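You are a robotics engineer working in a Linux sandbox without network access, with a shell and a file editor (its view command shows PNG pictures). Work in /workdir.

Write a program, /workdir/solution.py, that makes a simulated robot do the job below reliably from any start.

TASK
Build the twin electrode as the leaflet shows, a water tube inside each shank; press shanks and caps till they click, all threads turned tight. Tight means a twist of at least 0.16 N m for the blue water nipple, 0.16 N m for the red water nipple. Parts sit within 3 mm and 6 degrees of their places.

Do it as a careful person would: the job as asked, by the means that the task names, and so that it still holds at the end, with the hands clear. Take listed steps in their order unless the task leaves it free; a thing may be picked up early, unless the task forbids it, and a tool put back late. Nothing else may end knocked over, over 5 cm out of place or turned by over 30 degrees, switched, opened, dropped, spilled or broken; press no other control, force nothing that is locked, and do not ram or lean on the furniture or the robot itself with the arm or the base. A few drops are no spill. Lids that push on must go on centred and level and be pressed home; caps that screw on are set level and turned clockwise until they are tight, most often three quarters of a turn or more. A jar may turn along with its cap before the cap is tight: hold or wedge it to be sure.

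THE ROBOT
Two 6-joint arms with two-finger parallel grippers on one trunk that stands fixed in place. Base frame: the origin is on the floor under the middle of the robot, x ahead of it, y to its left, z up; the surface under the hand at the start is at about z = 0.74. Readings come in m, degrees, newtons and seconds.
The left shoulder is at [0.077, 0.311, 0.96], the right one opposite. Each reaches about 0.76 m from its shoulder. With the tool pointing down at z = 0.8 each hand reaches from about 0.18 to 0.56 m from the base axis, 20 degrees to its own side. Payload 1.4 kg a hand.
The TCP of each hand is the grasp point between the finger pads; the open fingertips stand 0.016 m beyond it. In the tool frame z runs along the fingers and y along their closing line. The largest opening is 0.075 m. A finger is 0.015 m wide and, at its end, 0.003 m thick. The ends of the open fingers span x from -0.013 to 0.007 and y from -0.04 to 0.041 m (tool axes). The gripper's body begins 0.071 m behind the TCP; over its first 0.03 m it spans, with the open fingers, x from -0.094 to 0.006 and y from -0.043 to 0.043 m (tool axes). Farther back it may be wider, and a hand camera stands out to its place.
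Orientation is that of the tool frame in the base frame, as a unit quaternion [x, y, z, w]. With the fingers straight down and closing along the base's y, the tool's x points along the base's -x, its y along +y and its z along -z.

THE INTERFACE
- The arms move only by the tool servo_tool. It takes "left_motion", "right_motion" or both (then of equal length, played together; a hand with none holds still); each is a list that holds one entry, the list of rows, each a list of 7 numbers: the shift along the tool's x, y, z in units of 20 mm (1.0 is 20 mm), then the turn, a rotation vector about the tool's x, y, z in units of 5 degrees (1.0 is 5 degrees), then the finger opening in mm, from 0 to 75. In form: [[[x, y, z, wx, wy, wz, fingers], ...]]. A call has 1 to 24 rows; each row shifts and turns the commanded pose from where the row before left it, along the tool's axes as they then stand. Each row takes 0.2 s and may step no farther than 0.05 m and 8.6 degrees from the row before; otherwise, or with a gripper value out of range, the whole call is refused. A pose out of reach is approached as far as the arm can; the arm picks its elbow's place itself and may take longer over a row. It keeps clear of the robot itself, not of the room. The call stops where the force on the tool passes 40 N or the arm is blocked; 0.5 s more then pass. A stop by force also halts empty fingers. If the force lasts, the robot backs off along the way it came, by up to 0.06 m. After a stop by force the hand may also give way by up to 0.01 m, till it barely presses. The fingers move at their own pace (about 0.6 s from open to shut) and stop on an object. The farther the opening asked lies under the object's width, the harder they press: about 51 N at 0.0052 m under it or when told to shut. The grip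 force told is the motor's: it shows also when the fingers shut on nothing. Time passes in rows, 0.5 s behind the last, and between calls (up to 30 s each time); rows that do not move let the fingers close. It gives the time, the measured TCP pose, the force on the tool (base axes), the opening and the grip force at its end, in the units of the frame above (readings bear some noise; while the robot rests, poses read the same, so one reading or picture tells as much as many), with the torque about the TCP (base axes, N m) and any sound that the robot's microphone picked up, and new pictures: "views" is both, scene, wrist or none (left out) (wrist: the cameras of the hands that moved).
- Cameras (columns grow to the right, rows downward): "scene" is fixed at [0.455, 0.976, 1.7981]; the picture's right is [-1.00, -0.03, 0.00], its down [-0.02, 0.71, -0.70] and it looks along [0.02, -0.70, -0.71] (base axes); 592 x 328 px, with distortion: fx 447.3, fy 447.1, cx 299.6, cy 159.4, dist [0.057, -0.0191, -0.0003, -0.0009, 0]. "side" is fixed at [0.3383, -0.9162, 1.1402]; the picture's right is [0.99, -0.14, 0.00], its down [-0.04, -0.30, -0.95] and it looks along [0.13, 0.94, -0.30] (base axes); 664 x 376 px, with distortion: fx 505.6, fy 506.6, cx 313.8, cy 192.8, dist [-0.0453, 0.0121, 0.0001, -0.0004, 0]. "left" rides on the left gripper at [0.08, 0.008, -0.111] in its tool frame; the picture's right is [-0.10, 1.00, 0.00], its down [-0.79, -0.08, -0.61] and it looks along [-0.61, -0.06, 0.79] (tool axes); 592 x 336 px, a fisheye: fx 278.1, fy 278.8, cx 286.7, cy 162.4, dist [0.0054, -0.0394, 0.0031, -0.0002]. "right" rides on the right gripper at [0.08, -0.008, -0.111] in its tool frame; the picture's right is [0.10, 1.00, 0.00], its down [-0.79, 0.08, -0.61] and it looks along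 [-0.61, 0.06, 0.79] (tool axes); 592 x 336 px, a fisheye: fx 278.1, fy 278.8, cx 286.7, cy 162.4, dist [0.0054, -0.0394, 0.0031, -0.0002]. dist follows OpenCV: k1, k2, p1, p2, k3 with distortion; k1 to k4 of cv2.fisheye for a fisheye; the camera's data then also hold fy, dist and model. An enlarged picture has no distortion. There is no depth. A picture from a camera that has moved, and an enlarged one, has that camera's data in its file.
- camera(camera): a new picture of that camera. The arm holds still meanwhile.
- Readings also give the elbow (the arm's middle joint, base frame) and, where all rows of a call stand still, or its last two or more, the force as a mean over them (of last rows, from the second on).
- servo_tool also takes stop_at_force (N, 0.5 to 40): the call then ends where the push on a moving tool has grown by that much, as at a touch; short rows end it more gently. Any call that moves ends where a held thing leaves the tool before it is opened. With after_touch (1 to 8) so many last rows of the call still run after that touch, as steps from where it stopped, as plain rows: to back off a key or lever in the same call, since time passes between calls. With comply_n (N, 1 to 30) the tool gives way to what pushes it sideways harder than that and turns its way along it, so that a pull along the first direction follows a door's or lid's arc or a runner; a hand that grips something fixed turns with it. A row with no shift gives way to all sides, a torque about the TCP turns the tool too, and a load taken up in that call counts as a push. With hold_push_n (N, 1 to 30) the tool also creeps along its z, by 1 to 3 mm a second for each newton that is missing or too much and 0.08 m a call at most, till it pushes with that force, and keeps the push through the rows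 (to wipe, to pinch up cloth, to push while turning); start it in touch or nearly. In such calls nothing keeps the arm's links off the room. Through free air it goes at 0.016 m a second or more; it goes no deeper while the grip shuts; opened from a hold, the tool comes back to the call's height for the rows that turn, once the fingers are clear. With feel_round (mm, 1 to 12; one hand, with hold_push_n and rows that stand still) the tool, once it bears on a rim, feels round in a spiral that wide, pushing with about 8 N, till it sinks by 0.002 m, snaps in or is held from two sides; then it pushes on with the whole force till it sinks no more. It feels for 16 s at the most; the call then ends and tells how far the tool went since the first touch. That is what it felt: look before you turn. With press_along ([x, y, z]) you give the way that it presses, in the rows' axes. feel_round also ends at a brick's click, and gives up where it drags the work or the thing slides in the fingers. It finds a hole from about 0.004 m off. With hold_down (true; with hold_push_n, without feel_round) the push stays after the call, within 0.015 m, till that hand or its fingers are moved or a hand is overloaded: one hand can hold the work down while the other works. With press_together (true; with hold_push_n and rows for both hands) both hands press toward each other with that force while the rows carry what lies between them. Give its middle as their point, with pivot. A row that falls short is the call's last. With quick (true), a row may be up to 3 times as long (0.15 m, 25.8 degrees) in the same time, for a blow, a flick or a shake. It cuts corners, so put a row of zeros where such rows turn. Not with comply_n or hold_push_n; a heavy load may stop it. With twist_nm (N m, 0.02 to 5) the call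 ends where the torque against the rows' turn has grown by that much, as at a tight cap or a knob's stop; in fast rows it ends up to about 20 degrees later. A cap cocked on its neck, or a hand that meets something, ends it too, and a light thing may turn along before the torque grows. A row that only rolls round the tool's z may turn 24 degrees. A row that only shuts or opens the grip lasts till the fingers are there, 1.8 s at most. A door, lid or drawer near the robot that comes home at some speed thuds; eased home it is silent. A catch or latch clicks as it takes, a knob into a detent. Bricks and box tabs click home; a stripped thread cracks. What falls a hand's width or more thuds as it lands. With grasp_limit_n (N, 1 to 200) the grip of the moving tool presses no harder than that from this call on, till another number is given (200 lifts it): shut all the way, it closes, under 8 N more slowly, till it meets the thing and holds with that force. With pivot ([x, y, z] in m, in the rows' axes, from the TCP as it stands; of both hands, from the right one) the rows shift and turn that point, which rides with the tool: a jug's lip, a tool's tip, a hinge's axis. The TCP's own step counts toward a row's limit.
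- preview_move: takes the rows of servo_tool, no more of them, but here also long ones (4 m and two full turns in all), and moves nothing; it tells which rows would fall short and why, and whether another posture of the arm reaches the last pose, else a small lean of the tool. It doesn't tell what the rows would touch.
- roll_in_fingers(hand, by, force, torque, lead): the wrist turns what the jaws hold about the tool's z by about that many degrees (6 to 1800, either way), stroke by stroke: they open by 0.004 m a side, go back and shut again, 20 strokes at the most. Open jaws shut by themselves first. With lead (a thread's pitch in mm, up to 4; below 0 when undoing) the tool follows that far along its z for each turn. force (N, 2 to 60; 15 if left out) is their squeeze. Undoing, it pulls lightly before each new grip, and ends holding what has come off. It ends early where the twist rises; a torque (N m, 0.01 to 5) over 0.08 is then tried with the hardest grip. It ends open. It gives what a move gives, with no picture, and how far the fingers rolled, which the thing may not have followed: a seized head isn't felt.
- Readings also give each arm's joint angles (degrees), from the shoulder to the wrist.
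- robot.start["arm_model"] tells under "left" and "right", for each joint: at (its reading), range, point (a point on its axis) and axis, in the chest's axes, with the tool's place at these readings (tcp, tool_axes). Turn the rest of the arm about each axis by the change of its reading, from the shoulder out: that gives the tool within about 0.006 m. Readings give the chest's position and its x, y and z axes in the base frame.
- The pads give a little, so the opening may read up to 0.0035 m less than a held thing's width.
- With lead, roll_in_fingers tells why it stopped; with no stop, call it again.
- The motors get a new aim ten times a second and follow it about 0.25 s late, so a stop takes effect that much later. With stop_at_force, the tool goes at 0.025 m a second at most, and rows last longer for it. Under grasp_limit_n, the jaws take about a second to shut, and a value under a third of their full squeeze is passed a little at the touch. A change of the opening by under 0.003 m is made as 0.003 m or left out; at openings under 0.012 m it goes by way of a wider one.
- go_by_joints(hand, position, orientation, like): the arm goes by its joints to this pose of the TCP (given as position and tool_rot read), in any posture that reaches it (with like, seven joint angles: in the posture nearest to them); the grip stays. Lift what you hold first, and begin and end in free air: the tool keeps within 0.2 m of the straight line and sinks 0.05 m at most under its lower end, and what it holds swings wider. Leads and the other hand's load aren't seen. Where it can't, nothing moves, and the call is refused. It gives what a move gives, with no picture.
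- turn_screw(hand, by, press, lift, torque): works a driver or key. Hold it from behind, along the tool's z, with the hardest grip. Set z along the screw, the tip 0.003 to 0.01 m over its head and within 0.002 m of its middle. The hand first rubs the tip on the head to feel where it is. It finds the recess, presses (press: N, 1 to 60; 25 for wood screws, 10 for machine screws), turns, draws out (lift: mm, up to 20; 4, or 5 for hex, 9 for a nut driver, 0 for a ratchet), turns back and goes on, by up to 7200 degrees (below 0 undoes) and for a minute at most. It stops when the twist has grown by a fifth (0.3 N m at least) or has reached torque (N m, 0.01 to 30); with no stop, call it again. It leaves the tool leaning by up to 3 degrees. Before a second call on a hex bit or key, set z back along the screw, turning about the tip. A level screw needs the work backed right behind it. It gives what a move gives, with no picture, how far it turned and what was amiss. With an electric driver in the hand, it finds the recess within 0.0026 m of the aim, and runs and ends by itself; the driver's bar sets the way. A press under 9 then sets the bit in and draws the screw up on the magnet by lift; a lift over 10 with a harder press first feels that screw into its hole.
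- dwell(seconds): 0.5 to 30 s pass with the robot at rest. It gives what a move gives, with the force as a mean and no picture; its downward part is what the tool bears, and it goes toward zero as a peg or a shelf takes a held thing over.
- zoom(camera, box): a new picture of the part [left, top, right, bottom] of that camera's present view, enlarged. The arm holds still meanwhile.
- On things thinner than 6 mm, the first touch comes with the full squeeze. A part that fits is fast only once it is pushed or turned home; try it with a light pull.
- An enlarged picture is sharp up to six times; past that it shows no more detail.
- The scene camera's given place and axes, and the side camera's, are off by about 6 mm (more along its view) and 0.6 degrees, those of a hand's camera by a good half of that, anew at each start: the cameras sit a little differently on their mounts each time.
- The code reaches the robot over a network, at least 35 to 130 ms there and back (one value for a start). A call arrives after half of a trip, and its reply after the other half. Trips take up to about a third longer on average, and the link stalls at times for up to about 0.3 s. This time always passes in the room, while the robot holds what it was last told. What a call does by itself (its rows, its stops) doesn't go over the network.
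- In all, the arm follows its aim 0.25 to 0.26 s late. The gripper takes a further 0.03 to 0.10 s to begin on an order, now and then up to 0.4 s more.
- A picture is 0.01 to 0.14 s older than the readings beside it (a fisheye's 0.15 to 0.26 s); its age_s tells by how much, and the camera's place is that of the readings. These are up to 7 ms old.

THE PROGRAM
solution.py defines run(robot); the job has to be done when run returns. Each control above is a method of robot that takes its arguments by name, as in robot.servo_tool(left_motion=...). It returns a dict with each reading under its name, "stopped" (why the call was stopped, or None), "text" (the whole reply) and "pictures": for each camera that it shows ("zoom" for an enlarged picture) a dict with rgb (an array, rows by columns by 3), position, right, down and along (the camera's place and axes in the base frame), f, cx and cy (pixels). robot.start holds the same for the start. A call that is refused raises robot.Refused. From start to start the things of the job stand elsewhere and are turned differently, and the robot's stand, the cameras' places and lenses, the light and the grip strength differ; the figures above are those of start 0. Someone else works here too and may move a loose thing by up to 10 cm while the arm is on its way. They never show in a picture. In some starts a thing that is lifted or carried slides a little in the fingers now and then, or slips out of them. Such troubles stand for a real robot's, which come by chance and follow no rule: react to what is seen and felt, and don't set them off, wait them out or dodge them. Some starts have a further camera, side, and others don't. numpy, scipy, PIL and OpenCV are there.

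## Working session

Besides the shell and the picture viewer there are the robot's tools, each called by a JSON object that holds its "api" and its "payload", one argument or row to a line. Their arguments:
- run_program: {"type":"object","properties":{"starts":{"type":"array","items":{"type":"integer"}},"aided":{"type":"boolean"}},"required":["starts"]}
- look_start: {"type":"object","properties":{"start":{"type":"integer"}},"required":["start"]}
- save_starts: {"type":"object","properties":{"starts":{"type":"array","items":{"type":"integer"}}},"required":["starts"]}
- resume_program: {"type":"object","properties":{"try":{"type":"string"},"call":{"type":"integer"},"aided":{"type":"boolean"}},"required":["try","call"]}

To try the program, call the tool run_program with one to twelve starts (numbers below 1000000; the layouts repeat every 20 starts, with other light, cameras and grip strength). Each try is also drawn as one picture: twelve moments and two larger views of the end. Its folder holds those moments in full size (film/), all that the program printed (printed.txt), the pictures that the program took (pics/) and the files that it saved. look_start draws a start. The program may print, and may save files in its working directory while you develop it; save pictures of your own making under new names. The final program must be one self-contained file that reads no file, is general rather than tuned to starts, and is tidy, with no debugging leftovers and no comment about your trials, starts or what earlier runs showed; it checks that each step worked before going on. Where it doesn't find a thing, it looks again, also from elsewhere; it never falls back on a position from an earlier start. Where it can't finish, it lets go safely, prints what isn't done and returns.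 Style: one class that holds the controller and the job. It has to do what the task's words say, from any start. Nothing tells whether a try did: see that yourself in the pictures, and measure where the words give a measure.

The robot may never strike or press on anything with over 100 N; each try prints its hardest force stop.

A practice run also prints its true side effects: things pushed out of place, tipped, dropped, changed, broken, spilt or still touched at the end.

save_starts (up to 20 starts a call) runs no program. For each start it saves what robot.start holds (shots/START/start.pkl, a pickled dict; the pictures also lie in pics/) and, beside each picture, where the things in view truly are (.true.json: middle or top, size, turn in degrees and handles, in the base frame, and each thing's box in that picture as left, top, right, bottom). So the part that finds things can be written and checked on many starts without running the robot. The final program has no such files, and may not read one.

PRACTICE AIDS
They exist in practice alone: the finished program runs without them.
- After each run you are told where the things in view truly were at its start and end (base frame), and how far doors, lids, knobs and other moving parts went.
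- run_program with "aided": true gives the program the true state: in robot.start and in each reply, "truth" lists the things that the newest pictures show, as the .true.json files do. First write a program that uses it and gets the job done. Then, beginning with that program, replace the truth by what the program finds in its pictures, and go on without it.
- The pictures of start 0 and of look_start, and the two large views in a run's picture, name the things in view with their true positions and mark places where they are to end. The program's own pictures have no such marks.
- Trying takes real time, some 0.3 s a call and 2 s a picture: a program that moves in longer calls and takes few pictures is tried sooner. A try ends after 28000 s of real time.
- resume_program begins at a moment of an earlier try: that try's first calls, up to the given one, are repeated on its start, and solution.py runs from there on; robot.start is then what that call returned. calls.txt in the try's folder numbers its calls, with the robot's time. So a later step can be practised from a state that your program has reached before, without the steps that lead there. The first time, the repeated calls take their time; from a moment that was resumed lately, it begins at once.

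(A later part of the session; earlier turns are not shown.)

```bash
cd /workdir; cat src/40_plan.py
```

```text
    # ------------------------------------------------------------------ choosing grips

    def upright(self, part, height):
        """A part's pose over its hole, with its lower end at a height."""
        return self.holder.pose @ pose((0, HOLES[part.hole], height))

    @staticmethod
    def hover(part):
        """The height from which a part is lowered into its place."""
        return max(part.gates[0], HOLDER_TOP) + 20

    def strain(self, arm, *tools):
        """A cost that rises as the joints near their ends at any of some poses, or of some arrays of poses."""
        slack = np.min([self.slack(arm, tool) for tool in tools], axis=0)
        return np.where(slack > 2, 20 / (np.abs(slack) + 1), np.inf)

    def crowding(self, room, tool, opening, least=1):
        """A cost that rises as the open hand, coming along its axis to a pose, nears an obstacle."""
        gap = self.clearance(room, tool, opening)
        if gap > least:
            gap = min(gap + 2, *(self.clearance(room, tool @ pose((0, 0, -back)), opening) for back in (18, APPROACH)))
        return 8 / gap if gap > 1 else 16 - 8 * gap if gap > least else math.inf

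    def holds_from(self, arm, part, tools, costs, tilts):
        """The holds within reach among tool poses whose TCP is on a part's axis, drawn back to clear the table."""
        rise = tools[:, 2]
        lowest = rise[:, 3] + 16 * rise[:, 2] - 6 * np.abs(rise[:, 0]) - (part.width / 2 + 5) * np.abs(rise[:, 1])
        depths = np.maximum(part.depth, (1.2 - lowest) / np.maximum(-rise[:, 2], 0.1))
        tools = tools.copy()
        tools[:, :3, 3] -= depths[:, None] * tools[:, :3, 2]
        costs = (costs + 0.3 * (depths - part.depth) + 5 * np.abs(rise[:, 1])
                 + self.strain(arm, tools, tools @ pose((0, 0, -APPROACH)), pose((0, 0, 15)) @ tools))
        usable = (costs < np.inf) & (depths < 15.5) & (rise[:, 2] < -0.5)
        return [Record(arm=arm, tool=tools[k], cost=costs[k], tilt=tilts[k], depth=depths[k])
                for k in np.flatnonzero(usable)]

    def square_holds(self, arm, part, place):
        """The holds that shut squarely on a part at a pose."""
        tilts = np.tile(TILTS, 24)
        tools = place @ pose((0, 0, part.hold)) @ euler('ZY', range(0, 360, 15), 180 - np.array(TILTS))
        tools = tools @ pose((PAD, 0, 0))
        return self.holds_from(arm, part, tools, ((tilts - 18) / 50) ** 2, tilts)

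    def rough_holds(self, arm, part):
        """The holds that are good enough to shift a part; the fingers may turn it as they shut."""
        axis, holds = part.pose[:3, 2], []
        turns = euler('ZYZ', bearing(axis) + np.arange(0, 360, 12), 180 - np.r_[-24, -12, 0, 10, 18:55:3],
                      (0, -15, 15, -30, 30, -45, 45, -65, 65, -90, 90))
        skews = np.arcsin(np.minimum(1, np.abs(turns[:, :3, 1] @ axis))) / RAD
        most = 25 if abs(axis[2]) > 0.9 else 60 if part.length > 60 else 90
        for height in (part.hold, part.length - 16, 10) if part.kind == 'shank' else (part.hold,):
            costs = np.where(skews <= most, np.minimum(skews / 15, 4), np.inf) + 1.5 * (height != part.hold)
            holds += self.holds_from(arm, part, pose(apply(part.pose, (0, 0, height))) @ turns, costs, skews)
        return holds

    def best_hold(self, part, place, holds):
        """The cheapest of some holds once the surroundings are counted in, with the opening that suits them."""
        rooms = {name: self.obstacles(arm, [part]) for name, arm in self.arms.items()}
        best = Record(total=math.inf)
        for hold in sorted(holds, key=lambda hold: hold.cost):
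            if hold.cost + 2.5 > best.total:
                break
            if self.clearance(rooms[hold.arm.name], hold.tool, part.width + 6) < 1:
                continue
            skin = apply(inverse(hold.tool) @ place, part.shape.skin)
            for opening in np.minimum(part.width + np.array([6, 11, 18, 30, 45]), 75):
                play = min(self.distance(self.hand_shape(opening), skin + (0, 0, back)) for back in (0, 10))
                if play > 2:
                    total = hold.cost + 12 / min(play, 9) + self.crowding(rooms[hold.arm.name], hold.tool, opening)
                    if total < best.total:
                        best, hold.total, hold.opening = hold, total, opening
                    if total == math.inf or play > 8:
                        break
        return best

    def watching(self, arm, part, tools, moments):
        """The best tool pose for the other hand's camera, with its cost.

        It keeps clear of an arm at some tool poses and sees a part's foot at moments, which are (tool, part) poses.
        """
        other, held = self.other(arm), moments[0][0]
        room, things = self.obstacles(other, [part]), [thing for thing in self.things() if thing is not part]
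        room.balls = np.vstack([self.arm_balls(arm, self.angles_for(arm, tool)) for tool in (held, *tools)])
        feet = [self.upright(part, max(place[2, 3], HOLDER_TOP + 5)) for _, place in moments]
        target = np.mean([apply(foot, (0, 0, 8)) for foot in feet], axis=0)
        first, options = unit(target - self.camera_pose(arm.name, held)[:3, 3]), []
        for turn, dip, distance in itertools.product(range(-105, 106, 15), (48, 61, 74), (220, 270, 330, 400, 480, 570)):
            tool = self.viewpoint(other, target, self.outward(other, target) + turn, dip, distance, 20)
            eye = self.camera_pose(other.name, tool)[:3, 3]
            aside = abs(unit((target - eye)[:2]) @ unit(held[:2, 1]))
            cost = distance / 150 + 3 * (unit(target - eye) @ first) ** 2 + 8 * (1 - aside) ** 2
            options.append((cost + self.strain(other, tool), tool, eye))
        best, rim = Record(cost=22.0, tool=None), turned((-4, 14), (4, 14), (12, 14), (22, 14), sides=8)
        for cost, tool, eye in sorted(options, key=lambda option: option[0]):
            for (held, _), foot in zip(moments, feet):
                if cost < best.cost:
                    hand, balls = Record(shape=self.hand_shape(part.width), pose=held), self.arm_balls(arm, self.angles_for(arm, held))
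                    cost += 14 / len(feet) * (1 - self.in_sight(eye, apply(foot, rim), [hand], balls[:6], things).mean())
            if cost < best.cost and self.clearance(room, tool, 75, arm=other) > 25:
                best = Record(cost=cost, tool=tool)
        return best

    def setting(self, arm, part, in_hand, watched=False):
        """The best way to set in a part that is held like this: its cost, the part's turn and the watcher's pose."""
        room, turns = self.obstacles(arm, [part]), np.arange(0, 360, 10)
        heights = self.hover(part), *np.add(part.gates, 3), part.seat if 'cap' in part.kind else part.release
        tools = np.array([self.upright(part, height) @ euler('ZY', turns, [0]) @ inverse(in_hand) for height in heights])
        costs, best = self.strain(arm, *tools, tools[-1] @ pose((0, 0, -APPROACH))), Record(cost=math.inf)
        for k in np.argsort(costs):
            if costs[k] + 0.5 >= best.cost:
                break
            cost = costs[k] + max(self.crowding(room, tool, part.width + 10, 1 - 4 * watched) for tool in tools[:, k])
            if cost < best.cost:
                moments = [(tool, tool @ in_hand) for tool in tools[1:-1, k]]
                watcher = self.watching(arm, part, tools[:, k], moments) if watched else Record(cost=0.0, tool=None)
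                if cost + max(watcher.cost - 2.5, 0) < best.cost:
                    best = Record(cost=cost + max(watcher.cost - 2.5, 0), turn=turns[k], watcher=watcher)
        return best

    def useful_holds(self, part, place, known):
        """The holds of a part at a pose with which it can also be set in; known keeps the costs of setting in."""
        holds = [hold for arm in self.arms.values() for hold in self.square_holds(arm, part, place)]
        for hold in holds:
            key = hold.arm.name, hold.tilt, round(hold.depth / 2)
            if key not in known:
                known[key] = self.setting(hold.arm, part, inverse(hold.tool) @ place).cost
            hold.cost += known[key]
        return [hold for hold in holds if hold.cost < math.inf]

    def free_spots(self, part):
        """Places before the holder where a part can lie in any direction, each with a cost."""
        room = self.obstacles(self.arms['left'], [part])
        spots = apply(self.holder.pose, list(itertools.product(range(-240, -79, 32), range(-360, 361, 40), [0])))
        gaps = [np.linalg.norm(spot[:2] - room.points[:, :2], axis=1).min() - part.length / 2 for spot in spots]
        return [(spot, 20 / (gap - 15)) for spot, gap in zip(spots, gaps) if gap > 20 and spot[0] > 220]

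    @staticmethod
    def squared(tool, part):
        """How a part lies in the hand once the fingers have shut on it at a pose, centred it and turned it square."""
        held = inverse(tool) @ part.pose
        axis = held[:3, 2]
        point = apply(held, (0, 0, np.clip(-held[:3, 3] @ axis, 0, part.length)))
        if abs(axis[1]) > 0.8 and part.length < 60:
            point, goal = apply(held, part.shape.centre), np.array([0, np.sign(axis[1]), 0])
        else:
            goal = unit(axis * (1, 0, 1))
        return about(point, (0, -point[1], 0), unit(np.cross(axis, goal)) * math.acos(min(axis @ goal, 1)) / RAD) @ held

    def ways_to_lay(self, part, in_hand):
        """Tool poses that bring a held part down over the origin, each with a cost and the tilt that the part takes."""
        tools = [leaning((0, 0, 0), 0, tilt) for tilt in range(-30, 51, 2)]
        for rest in {tilt for tilt in part.tilts + part.fallen if tilt in (0, 90, 93)}:
            options = []
            for tool in tools:
                place = tool @ in_hand
                miss = abs(math.acos(np.clip(place[2, 2], -1, 1)) / RAD - rest)
                lowest = apply(place, part.shape.skin)[:, 2].min()
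                drop = max(0, lowest + 1 - apply(tool, self.hand_shape(part.width + 14).skin)[:, 2].min())
                cost = miss / 8 + drop / 2 + (tool[0, 2] - 0.2) ** 2 + 3 * (rest not in part.tilts[:1])
                if miss < (45 if rest else 15):
                    options.append((cost, pose((*-apply(place, part.shape.centre)[:2], drop - lowest)) @ tool, rest))
            yield from sorted(options, key=lambda option: option[0])[:1]

    def better_place(self, arm, part, in_hand, known):
        """The tool pose at which to lay down a held part so that it can then be taken and set in, or None."""
        options, spots = [], self.free_spots(part)
        for (cost, laid, tilt), (spot, crowded), turn in itertools.product(self.ways_to_lay(part, in_hand), spots,
                                                                           range(-180, 180, 30)):
            tool = pose(spot, (0, 0, turn)) @ laid
            cost += crowded + np.linalg.norm(spot - part.pose[:3, 3]) / 250
            cost += self.strain(arm, tool, tool @ pose((0, 0, -APPROACH)))
            if cost < math.inf:
                place = self.resting_pose(part, spot, bearing((tool @ in_hand)[:3, 2]), tilt)
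                onward = min((option.cost for option in self.useful_holds(part, place, known)), default=20)
                options.append((cost + onward, tool, place))
        room, best, found = self.obstacles(arm, [part]), math.inf, None
        for cost, tool, place in sorted(options, key=lambda option: option[0])[:150]:
            cost += self.crowding(room, tool, part.width + 16) if cost + 3 < best else math.inf
            if cost + 2 < best:
                onward = self.best_hold(part, place, self.useful_holds(part, place, known))
                cost += min(onward.total - onward.cost, 10) if onward.total < math.inf else 10
                best, found = (cost, tool) if cost < best else (best, found)
        return found

    def plan(self, part):
        """How to take a part: a hold, which is direct if the part can go straight in with it."""
        hold = self.best_hold(part, part.pose, self.useful_holds(part, part.pose, {}))
        hold.direct = True
        if hold.total > 14 and (part.tilts or hold.total == math.inf):
            holds = [hold for arm in self.arms.values() for hold in self.rough_holds(arm, part)]
            rough = self.best_hold(part, part.pose, holds)
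            if rough.total < hold.total - 4 - 6 * part.moves:
                hold, rough.direct = rough, False
        return hold

    @staticmethod
    def awkwardness(room, part, place):
        """A cost that rises where a part lies far from both shoulders or close to something."""
        point = apply(place, (0, 0, part.hold))
        reach = min(np.linalg.norm((point - shoulder)[:2]) for shoulder in SHOULDERS.values())
        gap = np.linalg.norm((room.points - point)[:, :2], axis=1).min() - part.width / 2
        return max(0, reach - 620) / 2 + 300 / (max(gap, 0) + 12)

    def shifts(self, part):
        """The pushes that better a part's place: where the fingertips start, their way, the new pose and a cost."""
        room, centre = self.obstacles(self.arms['left'], [part]), apply(part.pose, part.shape.centre)
        least = min(self.gap(room, part.shape, pose((0, 0, 3)) @ part.pose), 2) - 2
        heights = (part.length / 2,) + (6, part.length - 6) * int(part.length > 30)
        for height, direction in itertools.product(heights, ring(1, 0, sides=24)):
            point, way = apply(part.pose, (0, 0, height)), 45 * direction
            skin = apply(part.pose, part.shape.skin) - point
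            lead = -(skin @ direction)[np.abs(np.cross(skin, direction)[:, 2]) < 8].min()
            turn = np.cross(point - centre, way)[2] / ((part.length / 3.5) ** 2 + (point - centre) @ (point - centre))
            midway, place = (about(point, share * way, (0, 0, share * turn / RAD)) @ part.pose for share in (0.3, 1))
            cost = self.awkwardness(room, part, place) - self.awkwardness(room, part, part.pose)
            free = min(self.gap(room, part.shape, pose((0, 0, 3)) @ at) for at in (midway, place)) > least
            if lead < 24 and cost < -1.5 and free:
                yield (point - (lead + 13) * direction) * (1, 1, 0), way + 8 * direction, place, cost

    def best_push(self, part):
        """The best stroke of the shut fingers that shifts a part to where it is easier to grip.

        The fingers should neither push with their slanted edge nor hang over the part.
        """
        turns = euler('ZYZ', range(0, 360, 12), 180 - np.array([-24, 0, 20, 35, 44, 50, 54, 58]), range(-75, 76, 25))
        turns[:, :3, 3] = turns[:, :3, 2] * (-11, -11, -16) + np.outer(np.abs(turns[:, 2, :2]) @ (6, 3), (0, 0, 1))
        options = []
        for (start, way, place, cost), level, arm in itertools.product(self.shifts(part), (3, 6, 9, 14.5), self.arms.values()):
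            tools, slants = pose(start + (0, 0, level)) @ turns, np.minimum(unit(way) @ turns[:, :3, (0, 2)], 0)
            costs = cost + level / 4 + 12 * (slants ** 2).sum(axis=1)
            costs += self.strain(arm, tools, pose(STEP_UP) @ tools @ pose((0, 0, -APPROACH)), pose(way) @ tools)
            options += [Record(arm=arm, tool=pose(STEP_UP) @ tools[k], cost=costs[k], way=way, place=place, opening=0.0)
                        for k in np.flatnonzero((costs < math.inf) & (level < part.width - 5))]
        rooms = {name: (self.obstacles(arm), self.obstacles(arm, [part])) for name, arm in self.arms.items()}
        best = Record(total=math.inf)
        for push in sorted(options, key=lambda push: push.cost)[:40000]:
            if push.cost + 1.5 > best.total:
                break
            (before, after), low = rooms[push.arm.name], pose(-STEP_UP) @ push.tool
            gap = self.clearance(before, low, 0)
            if gap > 2 and push.cost + 10 / gap < best.total and self.crowding(before, push.tool, 0) < 2:
                gap = min(gap, *(self.clearance(after, pose(share * push.way) @ low, 0) for share in (0.3, 0.6, 1)))
                push.total = push.cost + 10 / gap if gap > 2 else math.inf
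                best = min(best, push, key=lambda push: push.total)
        if best.total == math.inf:
            raise RuntimeError(f'the {part.name} can be neither gripped nor pushed where it lies')
        return best
```

```bash
cd /workdir; cat src/50_handle.py
```

```text
    # ------------------------------------------------------------------ taking and laying down

    def approach(self, part, hold):
        """Brings the fingers to a loose part, after a last look at it. Returns the tool pose to which they went."""
        arm, before = hold.arm, part.pose
        arm.opening = hold.opening
        self.travel(arm, hold.tool @ pose((0, 0, -APPROACH)))
        self.grip(arm, hold.opening)
        view = self.look(arm.name, apply(part.pose, part.shape.centre), part.shape.radius + 22)
        if self.fit_resting(part, [view], 8)[0] < 0.5:
            raise RuntimeError(f'the {part.name} is not where it was seen')
        point = (0, 0, apply(inverse(before), hold.tool[:3, 3])[2])
        tool = pose(apply(part.pose, point) - apply(before, point)) @ hold.tool
        self.close_in(arm, tool)
        return tool

    def shove(self, part, push):
        """Sets the shut fingers down beside a part and shifts it along the table."""
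        arm, tool = push.arm, self.approach(part, push)
        self.forget(part)
        part.pose = push.place
        self.note_find(part, part.pose, 0.3)
        back = push.way - 8 * unit(push.way)
        for shift in (-STEP_UP, push.way - STEP_UP, back - STEP_UP, back):
            self.glide(arm, pose(shift) @ tool, 3)
        self.glide(arm, arm.pose @ pose((0, 0, -APPROACH)), 8)

    def take(self, part, hold):
        """Grips a loose part and lifts it clear."""
        arm = hold.arm
        self.approach(part, hold)
        self.close_on(arm, part, 30)
        self.forget(part)
        lift = 15 if part.tilts else 26
        part.state, part.tilts, part.fallen = 'held', part.tilts + part.fallen, ()
        self.glide(arm, pose((0, 0, lift)) @ arm.pose, 5)

    def close_in(self, arm, tool):
        """Takes the open fingers the last of the way, along their axis."""
        self.settle_free(arm, tool @ pose((0, 0, -14)))
        self.glide(arm, tool, 4)

    def close_on(self, arm, part, force):
        """Shuts the fingers on a part and reckons how it then lies in the hand."""
        self.grip(arm, 0, grasp_limit_n=force)
        if not self.gripping(arm, part):
            raise RuntimeError(f'the fingers missed the {part.name}')
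        part.in_hand, arm.load = self.squared(arm.pose, part), part

    @staticmethod
    def gripping(arm, part):
        return arm.opening == 0 and arm.width > part.width * 0.45

    def gripping_well(self, arm, part):
        """Whether the fingers have shut on the place that is meant for them."""
        return self.gripping(arm, part) and -4.5 < arm.width - part.width < 2.5

    def let_go(self, arm, play=10):
        """Opens the fingers a little and draws them back."""
        part, arm.load = arm.load, None
        self.grip(arm, max(arm.width, part.width if part else 0) + play)
        self.glide(arm, arm.pose @ pose((0, 0, -APPROACH)), 8)

    def lay_down(self, arm, part):
        """Puts the held part on the table, at a place from which it can well be taken again."""
        tool = self.better_place(arm, part, part.in_hand, {})
        if tool is None:
            raise RuntimeError(f'there is no place to lay down the {part.name}')
        self.travel(arm, pose((0, 0, 20)) @ tool)
        self.settle(arm, pose((0, 0, 6)) @ tool, 1.5, 2)
        self.glide(arm, pose((0, 0, -2)) @ tool, 2)
        part.state, part.moves = 'loose', part.moves + 1
        self.note_find(part, part.pose, 0.3)
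        self.let_go(arm, 14)

    # ------------------------------------------------------------------ setting in

    def plumb(self, part, height=None):
        """A part's pose set upright over its hole, at a height or at its present one, and with its present turn."""
        place = self.upright(part, part.pose[2, 3] if height is None else height)[:3, 3]
        return pose(place, (0, 0, bearing(part.pose[:3, 0])))

    def base_of(self, part):
        """The mounted part that a part goes onto, or None if it goes into the holder."""
        kind = {'dust cap': 'nipple', 'shank': 'tube', 'sleeve': 'shank', 'cap': 'shank'}.get(part.kind)
        return next((other for other in self.parts if other.kind == kind and other.hole == part.hole), None)

    def watch(self, arm, watcher):
        """Posts the other hand where it sees an arm's work. Returns the cameras that are to watch."""
        other, cameras = self.other(arm), [arm.name]
        if watcher.tool is not None:
            other.opening = 75.0
            self.travel(other, watcher.tool)
            self.grip(other, 75)
            cameras.append(other.name)
        return cameras + [name for name in self.cameras if name not in HANDS and watcher.cost > 10]

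    def fixtures(self, part):
        """The things that stand fast while a part is worked on."""
        return [self.holder] + [other for other in self.parts
                                if other.state == 'home' and other.kind != 'tube' and other is not part]

    def views_of(self, part, cameras):
        """Pictures of a part over its hole. The holder in them shows where the cameras and their hands truly are."""
        above, spot = max(0, part.pose[2, 3] - HOLDER_TOP), part.pose[:3, 3]
        middle = apply(part.pose, (0, 0, part.length / 4)) - (0, 0, 0.3 * above)
        views = [self.look(name, middle, 62 + 0.25 * above) for name in cameras]
        for view in views:
            if self.best_fit([self.loosen(view, 2.5, 0.7)], [view], self.fixtures(part), 7)[0] > 0.5 and view.camera in HANDS:
                shift = apply(view.pose @ inverse(view.guess), spot) - spot
                self.arms[view.camera].bias += shift
                for hand in [each.hands[HANDS.index(view.camera)] for each in views]:
                    hand.pose = pose(shift) @ hand.pose
        self.read(self.reply)
        return views

    def measure(self, part, views, reach, play=1.5):
        """Fits a part, what it goes onto and the holder to views from several sides. Returns how well the part fits.

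        play is how far the part may be to the side of where it is thought to be.
        """
        views, base = [Record(**vars(view)) for view in views], self.base_of(part)
        tubes = [base] if base and base.kind == 'tube' else []
        loose = [self.loosen(part, (play, play, 2), (2.5 * play, 2.5 * play, part.spin)), *views]
        loose += [self.loosen(tube, 0.5, (1, 1, 0.01)) for tube in tubes]
        return np.sort(self.best_fit(loose, views, [part, *tubes, *self.fixtures(part)], reach))[-2:].mean()

    def search_fingers(self, arm, part, views):
        """Looks for a part at all places to which it may have slid or turned between the fingers."""
        options = []
        for x, z, turn in itertools.product(range(-12, 13, 6), range(-12, 13, 6), range(-30, 31, 15)):
            part.pose = arm.pose @ about((0, 0, part.depth), (x, 0, z), (0, turn, 0)) @ part.in_hand
            shares = self.refine([self.loosen(part, 2.5, (6, 6, part.spin))], views, [part], (14, 8, 4, 2))[:, 0]
            options.append(((shares - 0.3) @ [len(self.edges(view, part)[0]) ** 0.5 for view in views], part.pose))
        part.pose = max(options, key=lambda option: option[0])[1]

    def measure_held(self, arm, part, cameras, reach):
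        """Learns how a part truly lies in the hand."""
        if not self.gripping(arm, part):
            raise RuntimeError(f'the {part.name} slipped out')
        views = self.views_of(part, cameras)
        fits = [(self.measure(part, views, reach), part.pose)]
        if fits[0][0] < 0.62:
            self.search_fingers(arm, part, views)
            fits.append((self.measure(part, views, 2) - 0.05, part.pose))
        share, place = max(fits, key=lambda fit: fit[0])
        if share > 0.48:
            part.in_hand = inverse(arm.pose) @ place
        part.pose = arm.pose @ part.in_hand
        if share <= 0.48:
            raise RuntimeError(f'the {part.name} is not made out in the hand')

    def standing_height(self, part, cameras, height):
        """How far a part, expected at a height, stands above its seat; infinity if it is not seen in its place."""
        part.pose = self.plumb(part, height)
        share = self.measure(part, self.views_of(part, cameras), 6, 0.3 if len(cameras) == 1 else 1.0)
        if share > 0.48 and part.seat - 2.5 < part.pose[2, 3] < part.rest + 5:
            return part.pose[2, 3] - part.seat
        part.pose = self.plumb(part, height)
        return math.inf

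    def off_centre(self, part, gate):
        """How far a part's axis misses, at a height, the middle of what it has to pass there."""
        base = self.base_of(part)
        middle = apply(base.pose, (0, 0, base.length)) if gate > HOLDER_TOP else self.upright(part, gate)[:3, 3]
        foot, axis = part.pose[:3, 3], part.pose[:3, 2]
        return (foot + axis * (gate - foot[2]) / axis[2] - middle) * (1, 1, 0)

    def bring_over(self, arm, part):
        """Holds a part over its place and measures it there. Returns its turn and the cameras that watch."""
        for _ in range(3):
            setting = self.setting(arm, part, part.in_hand, True)
            if setting.cost == math.inf:
                break
            hover = self.upright(part, self.hover(part)) @ pose(turn=(0, 0, setting.turn)) @ inverse(part.in_hand)
            self.travel(arm, hover)
            self.settle(arm, hover, 2, 3)
            cameras, planned = self.watch(arm, setting.watcher), part.in_hand
            self.measure_held(arm, part, cameras, 8)
            slid = inverse(planned) @ part.in_hand
            if np.linalg.norm(apply(slid, (0, 0, part.hold)) - (0, 0, part.hold)) < 6 and slid[2, 2] > math.cos(6 * RAD):
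                return setting.turn, cameras
        raise RuntimeError(f'the {part.name} can not be set in as it is held')

    def set_in(self, arm, part):
        """Lowers the held part into its place, watched by both hands' cameras. Returns the cameras that watch."""
        def tool_for(height, gate):
            offset = part.pose[:3, 3] - self.off_centre(part, gate) - part.pose[:3, 2] * (part.pose[2, 3] - gate)
            return pose((*offset[:2], height), turn_of(self.holder.pose) + (0, 0, turn)) @ inverse(part.in_hand)

        def aim_at(gate):
            for _ in range(3):
                self.settle(arm, tool_for(gate + 3.5, gate), 0.7, 4)
                expected = part.pose[:3, 3]
                self.measure_held(arm, part, cameras, 2)
                if np.linalg.norm(part.pose[:3, 3] - expected) < 0.8:
                    return

        def enters(gate):
            inside = gate - min(2, 0.4 * (gate - part.rest))
            for _ in range(4):
                self.settle(arm, tool_for(max(gate - 4.5, part.rest - 1.5), gate), tries=1, blocked=True)
                if part.pose[2, 3] < inside - 0.2:
                    break
            self.measure_held(arm, part, cameras, 3)
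            return part.pose[2, 3] < inside and np.linalg.norm(self.off_centre(part, gate)) < 3

        turn, cameras = self.bring_over(arm, part)
        for gate in part.gates:
            for _ in range(5):
                aim_at(gate)
                if enters(gate):
                    break
            else:
                raise RuntimeError(f'the {part.name} does not go in')
        self.settle(arm, tool_for(part.release - 1.5, part.gates[-1]), tries=2, blocked=True)
        return cameras

    def come_to(self, arm, part, tool, opening):
        """Brings the open fingers round a part that stands in its place, after a look at the holder."""
        arm.opening = opening
        self.travel(arm, tool @ pose((0, 0, -APPROACH)))
        self.grip(arm, opening)
        self.views_of(part, [arm.name])
        self.close_in(arm, tool)

    def best_regrip(self, part):
        """The hold of a part that stands in its place with the fingers as upright as the reach allows."""
        place = self.plumb(part)
        holds = [hold for arm in self.arms.values() for hold in self.square_holds(arm, part, place)]
        for hold in holds:
            leans = [hold.tool @ pose(turn=(0, lean, 0)) for lean in (-5, 5)]
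            hold.cost += ((hold.tilt - 10) / 12) ** 2 + self.strain(hold.arm, pose((0, 0, -30)) @ hold.tool, *leans) / 2
        return self.best_hold(part, place, holds)

    def regrip(self, part):
        """Takes a part that stands in its place, to press it. Returns the arm and the cameras that watch."""
        place, hold = self.plumb(part), self.best_regrip(part)
        if hold.total == math.inf:
            raise RuntimeError(f'the {part.name} can not be gripped in its place')
        arm = hold.arm
        self.come_to(arm, part, hold.tool, hold.opening)
        self.settle(arm, hold.tool, 0.7, 3)
        self.grip(arm, 0, grasp_limit_n=30)
        if not self.gripping_well(arm, part):
            raise RuntimeError(f'the fingers missed the {part.name}')
        part.in_hand, arm.load = inverse(arm.pose) @ place, part
        return arm, self.watch(arm, self.watching(arm, part, [arm.pose @ pose((0, 0, -APPROACH))], [(arm.pose, place)]))

    def press(self, arm, part, force):
        """Sets the held part upright, pushes it straight down with a force and eases off."""
        tool = self.plumb(part) @ inverse(part.in_hand)
        self.settle(arm, tool, 0.8, 2, blocked=True)
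        self.send(arm, [self.aim_for(arm, tool, push) for push in np.linspace(0, force, 16)])
        self.relax(arm)

    def seated(self, part):
        """Whether a part, as it was last measured, is on its seat and nothing has been heard to come loose."""
        return abs(part.pose[2, 3] - part.seat) < {None: 1.4, 'snap': 2.3, 'pop': 0}[self.sound]

    def press_home(self, arm, part, cameras):
        """Presses the held part, harder each time, till it has clicked and sits on its seat."""
        self.grip(arm, 0, grasp_limit_n=200)
        self.measure_held(arm, part, cameras, 3)
        for force in (21, 26, 30):
            if part.pose[2, 3] > part.seat + 3:
                self.sound = None
            self.press(arm, part, force)
            self.measure_held(arm, part, cameras, 5)
            if self.seated(part) and (self.sound or force > 21):
                return
            if np.linalg.norm(self.off_centre(part, part.pose[2, 3] + 4)) > 4:
                break
        raise RuntimeError(f'the {part.name} does not go home')

    def stroke_for(self, part):
        """The arm and the longest run of tool poses with which a nipple can be turned clockwise."""
        best, headings = Record(merit=0), np.arange(180, -180, -7.5)
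        for arm, tilt in itertools.product(self.arms.values(), (10, 18, 26, 34, 42, 50)):
            turns = euler('ZY', headings + self.outward(arm, part.pose[:3, 3]), [180 - tilt])
            height = HOLDER_TOP + 3 + 6 * math.cos(tilt * RAD) + 8.2 * math.sin(tilt * RAD)
            tools = pose(self.upright(part, height)[:3, 3]) @ turns @ pose((PAD, 0, -part.depth))
            room = self.obstacles(arm, [part])
            slacks = np.minimum(self.slack(arm, tools), self.slack(arm, tools @ pose((0, 0, -APPROACH))) + 3)
            free = [slack > 6 and self.clearance(room, pose((0, 0, 2)) @ tool, part.width + 10) > 4
                    for slack, tool in zip(slacks, tools)]
            for usable, run in itertools.groupby(range(len(free)), free.__getitem__):
                run = list(run)[:22]
                if usable and len(run) * (70 - tilt) > best.merit:
                    best = Record(merit=len(run) * (70 - tilt), arm=arm, tools=tools[run])
        if not best.merit:
            raise RuntimeError(f'there is no room to turn the {part.name}')
        return best.arm, best.tools

    def stroke(self, arm, part, tools, force, push, pauses):
        """Turns a nipple through some tool poses and comes back open. Returns the most twist at a pause, in N m."""
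        arm.trim = arm.trim / 2
        self.settle(arm, tools[0], 1.5, 2)
        self.grip(arm, 0, grasp_limit_n=force)
        if not self.gripping_well(arm, part):
            raise RuntimeError(f'the fingers missed the {part.name}')
        back, twists = [self.aim_for(arm, tool) for tool in tools[::-1]], []
        for run in np.array_split([self.aim_for(arm, tool, push) for tool in tools[1:-1]] + back[:1], pauses):
            stop = self.send(arm, [*run, run[-1]])
            twists.append(arm.moment[2])
            if stop:
                break
        self.relax(arm)
        self.grip(arm, part.width + 10)
        reached = np.argmax([np.trace(inverse(aim) @ arm.aim) for aim in back])
        self.move(arm, self.between(arm.aim, back[reached], 10) + back[reached + 1:])
        return max(twists)

    def screw(self, part):
        """Turns a nipple down with a light grip, then on with a hard one until it twice withstands a firm twist."""
        arm, tools = self.stroke_for(part)
        self.come_to(arm, part, tools[0], part.width + 10)
        heights, twists = [], []
        while not heights or heights[-1] > (1.5 if twist > 0.14 else 0.3):
            if len(heights) * len(tools) > 450 or heights[-3:] == [math.inf] * 3:
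                raise RuntimeError(f'the {part.name} does not go down')
            twist = self.stroke(arm, part, tools, 20, 3, 1)
            heights.append(self.standing_height(part, [arm.name], part.pose[2, 3]))
        while sum(twist > (0.27 if len(twists) < 8 else 0.2) for twist in twists[-3:]) < 2:
            if len(twists) > 14:
                raise RuntimeError(f'the {part.name} does not get tight')
            twists.append(self.stroke(arm, part, tools[:7], 30 + 4 * len(twists), 0, len(tools[1:7])))
        self.let_go(arm)
        return [arm.name]
```

```bash
cd /workdir; cat src/60_job.py src/90_run.py src/35_locate.py
```

```text
    # ------------------------------------------------------------------ the job

    def survey(self):
        """Learns where the arms, the cameras and all things truly are."""
        for arm in self.arms.values():
            self.rest(arm)
        self.find_holder()
        sighted = {name: self.sight_holder(name, 10) for name in self.cameras if name not in HANDS}
        for arm in self.arms.values():
            self.calibrate_arm(arm)
        if not sighted['scene']:
            self.sight_holder('scene', 40)
        self.find_leaflet(self.look('scene', self.holder.pose[:3, 3], 1000))
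        if self.leaflet.pose is None:
            self.find_leaflet(self.near_view(apply(self.holder.pose, [(120, 0, 0)]), 260))
        self.mark_unseen()
        for x, y in itertools.product((-160, 110), (-390, -130, 130, 390)):
            self.learn(self.look('scene', apply(self.holder.pose, (x, y, 0)), 150))
        self.seek(self.blocks + self.parts, 12)

    def stands(self, part):
        """Looks, from up to three sides, whether a part stands in its place."""
        height, views = np.clip(part.pose[2, 3], part.seat, part.rest), []
        part.pose = self.plumb(part, height)
        points = apply(part.pose, ring(part.width / 2 + 5, part.hold, sides=8))
        for height in (height, part.rest, part.seat):
            arm = self.watch_by_hand(points, 60, views, part, (50, 62, 74))
            camera = arm.name if arm else 'scene'
            views.append(Record(pose=self.camera_pose(camera)))
            if self.standing_height(part, [camera], height) < math.inf:
                return True
        return False

    def advance(self, part):
        """Takes the next step with a part, which is loose, held, set in its place or home."""
        if part.state == 'loose':
            self.pick(part)
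        elif part.state == 'held':
            self.place(next(arm for arm in self.arms.values() if arm.load is part), part)
        elif part.kind == 'nipple':
            self.confirm(part, self.screw(part))
        elif self.seated(part) and (part.rest == part.seat or self.sound == 'snap'):
            part.state, part.pose = 'home', self.plumb(part, part.seat)
        else:
            arm, cameras = self.regrip(part)
            self.fasten(arm, part, cameras)

    def pick(self, part):
        """Takes a loose part. One that lies badly is pushed, or laid down in a better way, first."""
        self.locate(part)
        hold = self.plan(part)
        if hold.total == math.inf:
            return self.shove(part, self.best_push(part))
        self.take(part, hold)
        if not (hold.direct and self.gripping_well(hold.arm, part)):
            self.lay_down(hold.arm, part)

    def place(self, arm, part):
        """Sets in the held part. A cap that is held steeply enough is pressed home at once."""
        cameras = self.set_in(arm, part)
        part.state = 'set'
        if 'cap' in part.kind and arm.pose[2, 2] < -0.8:
            return self.fasten(arm, part, cameras)
        self.let_go(arm)
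        if part.rest == part.seat:
            self.confirm(part, cameras)
        elif self.standing_height(part, cameras, part.rest) == math.inf:
            raise RuntimeError(f'the {part.name} does not stand in its place')

    def fasten(self, arm, part, cameras):
        self.press_home(arm, part, cameras)
        self.let_go(arm)
        self.confirm(part, cameras)

    def confirm(self, part, cameras):
        """Makes sure that a part, now let go, sits on its seat and that nothing has come loose."""
        if self.standing_height(part, cameras, part.seat) == math.inf or not self.seated(part):
            raise RuntimeError(f'the {part.name} is not on its seat')
        part.state, part.pose = 'home', part.pose if part.kind == 'tube' else self.plumb(part, part.seat)

    def recover(self, part, again):
        """Frees the hands after a mishap and finds out what became of a part; again tells that it is not the first."""
        for arm in [arm for arm in self.arms.values() if arm.opening == 0]:
            self.relax(arm)
            if part.state == 'held' and arm.load and self.gripping(arm, part):
                if np.linalg.norm(self.off_centre(part, part.gates[0])) < 15:
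                    self.glide(arm, pose((0, 0, max(0, self.hover(part) - part.pose[2, 3]))) @ arm.pose, 5)
                return self.lay_down(arm, part) if again else None
            self.let_go(arm)
        if part.state != 'loose':
            lost_at, part.state = part.pose[:3, 3], 'set'
            if not self.stands(part):
                part.state, part.pose = 'loose', None
                self.mark_unseen(lost_at * (1, 1, 0))
                self.seek([part], 20)

    def mount(self, part):
        """Brings a part home, and starts over from where things stand if something goes wrong."""
        mishaps, clear, self.sound = [], True, None
        for _ in range(24):
            try:
                if not clear:
                    self.recover(part, mishaps[-2:] == ['held', 'held'])
                clear = True
                self.advance(part)
            except (RuntimeError, self.robot.Refused) as mishap:
                print(f'Trying again: {mishap}')
                mishaps.append(part.state)
                clear = False
            if part.state == 'home':
                return
            if len(mishaps) > 7:
                break
        raise RuntimeError(f'the {part.name} could not be mounted')

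    def withdraw(self):
        """Lays down what a hand still holds and takes both hands clear."""
        for arm in self.arms.values():
            for step in ('lay down', 'open', 'rest'):
                try:
                    if step == 'lay down' and arm.load and arm.load.state == 'held' and self.gripping(arm, arm.load):
                        self.recover(arm.load, True)
                    elif step == 'open' and arm.opening == 0:
                        self.let_go(arm)
                    elif step == 'rest':
                        self.rest(arm)
                except (RuntimeError, self.robot.Refused) as mishap:
                    print(f'While withdrawing: {mishap}')

    def build(self):
        try:
            self.survey()
            for part in self.parts:
                self.mount(part)
        except (RuntimeError, self.robot.Refused) as mishap:
            print(f'Stopped: {mishap}')
        self.withdraw()
        missing = [part.name for part in self.parts if part.state != 'home']
        print('Not done: ' + ', '.join(missing) if missing else 'The twin electrode is built.')

def run(robot):
    TwinElectrode(robot).build()

    # ------------------------------------------------------------------ keeping track of the loose things

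    def shown(self, view, points):
        """Which points lie in a view, with nothing before them."""
        pixels = self.pixels(view, points)
        inside = ((pixels > 0) & (pixels < np.array(view.rgb.shape[1::-1]))).all(axis=1)
        large = [thing for thing in self.things() if thing.shape.radius > 60]
        return inside & self.in_sight(view.pose[:3, 3], points, view.hands, view.balls, large)

    @staticmethod
    def merit(view, points):
        """How much a view counts at some points: the nearer and steeper, the more."""
        ways = view.pose[:3, 3] - points
        return 500 * ways[..., 2] / (ways ** 2).sum(-1)

    def note_find(self, part, place, weight):
        self.finds.append(Record(part=part, pose=place, centre=apply(place, part.shape.centre), weight=weight))

    def learn(self, view):
        """Adds what a view shows to the finds. Older finds in it fade, or go where the table is bare now."""
        small = self.evidence(view)
        for find in self.finds:
            spot = np.minimum(find.centre, (np.inf, np.inf, 12)) + turned((0, 3), (0, 7), (0, find.part.width / 2), sides=8)
            if self.shown(view, spot + (0, 0, 10)).all():
                bare = cv2.remap(np.float32(small.table), np.float32([self.pixels(small, spot)]), None, cv2.INTER_NEAREST)
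                find.weight *= 0.6 * (bare.mean() < 0.8)
        self.finds = [find for find in self.finds if find.weight]
        for thing in self.blocks + self.parts:
            thing.pose = None if thing.state == 'loose' else thing.pose
        for find in self.detect(small):
            part, options = find.part, []
            for shift in (0, -15, 15, -30, 30) if part.kind == 'block' else (0,):
                part.pose = find.pose @ pose((0, shift, 0))
                options.append((self.fit_resting(part, [view], 5)[0], part.pose))
            share, part.pose = max(options, key=lambda option: option[0])
            weight = find.quality * share * self.merit(view, part.pose[:3, 3])
            self.note_find(part, part.pose, weight)
            if part.kind == 'block':
                self.learn_tube(view, part, weight)
            part.pose = None
        seen = np.all([self.shown(view, self.ground + step) for step in ring(14, 0, sides=4)], axis=0)
        self.unseen = self.unseen * np.exp(-2 * seen * self.merit(view, self.ground))
        self.assign()

    def learn_tube(self, view, block, weight):
        """Tells by its height which water tube stands in the middle of a block."""
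        foot, options = block.pose @ pose((0, 0, 4)), []
        if not self.shown(view, apply(foot, [(0, 0, 25), (0, 0, 65), (0, 0, 92)])).all():
            return
        for tube in [part for part in self.parts if not part.tilts]:
            tube.pose = foot
            options.append(((self.fit_resting(tube, [view], 2)[0] - 0.55) * (tube.length - 17), tube, tube.pose))
            tube.pose = None
        best = max([-math.inf] + [score for score, _, _ in options])
        for score, tube, place in options if best > -8 else ():
            self.note_find(tube, place, weight * (1 if score == best > 0 else 0.3 if score == best else 0.2))

    def assign(self):
        """Gives each loose thing the place at which the finds speak most for it."""
        def together(a, b):
            reach = max(16, a.part.shape.radius * (a.part.model == b.part.model))
            return np.linalg.norm(a.centre - b.centre) < reach and (a.part.kind == 'block') == (b.part.kind == 'block')

        finds, loose = self.finds, [thing for thing in self.blocks + self.parts if thing.state == 'loose']
        for find in finds:
            find.support = sum(other.weight for other in finds if other.part.model == find.part.model and together(find, other))
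        chosen = {thing.model: [] for thing in self.blocks + self.parts}
        while finds:
            best = max(finds, key=lambda find: find.support + find.weight)
            model = best.part.model
            wanted = len(chosen[model]) < sum(thing.model == model for thing in loose)
            chosen[model] += [best] * wanted
            finds = [find for find in finds if not (together(find, best) and (wanted or find.part.model == model))]
        for twins in chosen.values():
            twins.sort(key=lambda find: find.centre @ self.holder.pose[:3, 1])
        for thing in loose:
            find = chosen[thing.model].pop() if chosen[thing.model] else Record(pose=None, support=0.0)
            thing.pose, thing.support = find.pose, find.support

    def forget(self, part):
        """Drops the finds of a part at its place."""
        centre = apply(part.pose, part.shape.centre)
        self.finds = [find for find in self.finds if np.linalg.norm(find.centre - centre) > (
            part.shape.radius + 10 if find.part.model == part.model else 16 * (find.part.kind != 'block'))]

    def watch_by_hand(self, points, radius, earlier=(), hidden=None, dips=(12, 25, 38, 50, 62)):
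        """Posts the hand whose camera sees some points best, from elsewhere than in earlier views. Returns its arm."""
        target, options = points.mean(axis=0), []
        for arm, turn, dip, distance in itertools.product(self.arms.values(), range(-80, 81, 20), dips,
                                                          radius + np.array([130, 180, 240, 310, 400])):
            tool = self.viewpoint(arm, target, self.outward(arm, target) + turn, dip, distance, 20)
            eye = self.camera_pose(arm.name, tool)[:3, 3]
            alike = sum(max(0, unit(eye - target) @ unit(view.pose[:3, 3] - target)) ** 8 for view in earlier)
            way = np.linalg.norm(tool[:3, 3] - arm.pose[:3, 3])
            cost = self.strain(arm, tool) + distance / 120 + (dip / 40) ** 2 + 5 * alike + way / 600
            if tool[2, 3] > 115 and cost < math.inf and not arm.load:
                options.append((cost, arm, tool, eye))
        rooms = {name: self.obstacles(arm) for name, arm in self.arms.items()}
        things, best = [thing for thing in self.things() if thing is not hidden], Record(cost=math.inf)
        for cost, arm, tool, eye in sorted(options, key=lambda option: option[0]):
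            if cost < best.cost:
                cost += 10 * (1 - self.in_sight(eye, points, [], np.zeros((0, 4)), things).mean())
            if cost < best.cost and self.clearance(rooms[arm.name], tool, 75) > 28:
                best = Record(cost=cost, arm=arm, tool=tool)
        if best.cost == math.inf:
            return None
        self.travel(best.arm, best.tool)
        self.grip(best.arm, 75)
        return best.arm

    def near_view(self, points, radius, earlier=(), hidden=None):
        """A picture of some points from a hand's camera or, if none gets near them, from the scene camera."""
        arm = self.watch_by_hand(points, radius, earlier, hidden)
        return self.look(arm.name if arm else 'scene', points.mean(axis=0), radius)

    def mark_unseen(self, near=None):
        """Counts all of the table within reach as not yet looked at, most of all near a place."""
        ground = apply(self.holder.pose, list(itertools.product(range(-390, 301, 30), range(-600, 601, 30), [8])))
        reach = np.min([np.linalg.norm(ground - shoulder, axis=1) for shoulder in SHOULDERS.values()], axis=0)
        fixed = [thing for thing in (self.holder, self.leaflet) if thing.pose is not None]
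        ground = ground[(reach < 790) & ((ground[:, 0] > 175) | (np.abs(ground[:, 1]) > 440))]
        self.ground = ground[self.in_sight(np.array([400, 0, 1e5]), ground, [], np.zeros((0, 4)), fixed)]
        distance = np.linalg.norm(self.ground - (self.holder.pose[:3, 3] if near is None else near), axis=1)
        self.unseen = 1 / (1 + (distance / (350 if near is None else 110)) ** 2)

    def seek(self, things, looks):
        """Looks at the least seen parts of the table until some things are surely found."""
        near, views = np.linalg.norm(self.ground[:, None] - self.ground, axis=2) < 95, []
        while any(thing.pose is None or thing.support < 0.45 for thing in things) and len(views) < looks:
            patch = near[(near @ self.unseen ** 2).argmax()]
            views.append(self.near_view(self.ground[patch & (self.unseen > self.unseen[patch].max() / 3)], 140, views))
            self.unseen[patch] *= 0.5
            self.learn(views[-1])
            if len(views) % 3 == 0:
                self.learn(self.look('scene', self.ground[patch].mean(axis=0), 150))

    def fit_resting(self, part, views, reach):
        """Fits a part that rests on the table to some views. Returns the share of its edges that fit in each."""
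        up = np.abs(part.pose[2, :3])
        loose = [self.loosen(part, 4 - 3.5 * up, (0.5 + 200 / part.length * up) * (1, 1, 0) + (0, 0, part.spin))]
        self.snap(loose, views[:1], part, reach, (-8, -4, 0, 4, 8))
        loose += [self.loosen(Record(**vars(view)), 2, 0.3) for view in views[1:]]
        self.snap(loose[1:], loose[1:], part, reach, (0,)) if views[1:] else None
        return self.refine(loose, views[:1] + loose[1:], [part])[:, 0]

    def identify(self, part, views):
        """Tries all ways in which a part may rest at its place. Returns how well the best fits, and its lead."""
        centre, heading, options = apply(part.pose, part.shape.centre), bearing(part.pose[:3, 2]), []
        turns = (0, 180) if part.length > 60 else range(0, 360, 24)
        places = [self.resting_pose(part, centre, heading + turn, tilt) for tilt in part.tilts
                  for turn in (turns if tilt % 180 else [0])]
        for part.pose in places or [part.pose]:
            options.append((self.fit_resting(part, views, 6).mean(), part.pose))
        share, part.pose = max(options, key=lambda option: option[0])
        cosines = [place[:3, 2] @ part.pose[:3, 2] for _, place in options]
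        both_ways = part.kind in ('tube', 'sleeve')
        return share, share - max([0] + [other for (other, _), cosine in zip(options, cosines)
                                         if (abs(cosine) if both_ways else cosine) < 0.85])

    def locate(self, part):
        """Finds a loose part and makes sure from near by how it lies."""
        views, centre = [], None
        for _ in range(9):
            if part.pose is None:
                self.mark_unseen(centre)
                self.seek([part], 24)
            if part.pose is None:
                part.tilts, part.fallen = part.tilts + part.fallen, ()
                raise RuntimeError(f'the {part.name} is not found')
            centre = apply(part.pose, part.shape.centre)
            skin = apply(part.pose, part.shape.skin)
            views = [self.near_view(skin[skin[:, 2] > (3 if part.tilts else 22)][::4], 105, views, part), *views]
            self.learn(views[0])
            if part.pose is None or np.linalg.norm(apply(part.pose, part.shape.centre) - centre) > 45:
                views = []
                continue
            share, lead = self.identify(part, views)
            if share > 0.5 and lead > (0.12, 0.06, 0)[len(views) - 1]:
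                return
            if len(views) == 3:
                self.forget(part)
                self.assign()
                views = []
        raise RuntimeError(f'the {part.name} is not made out')
```

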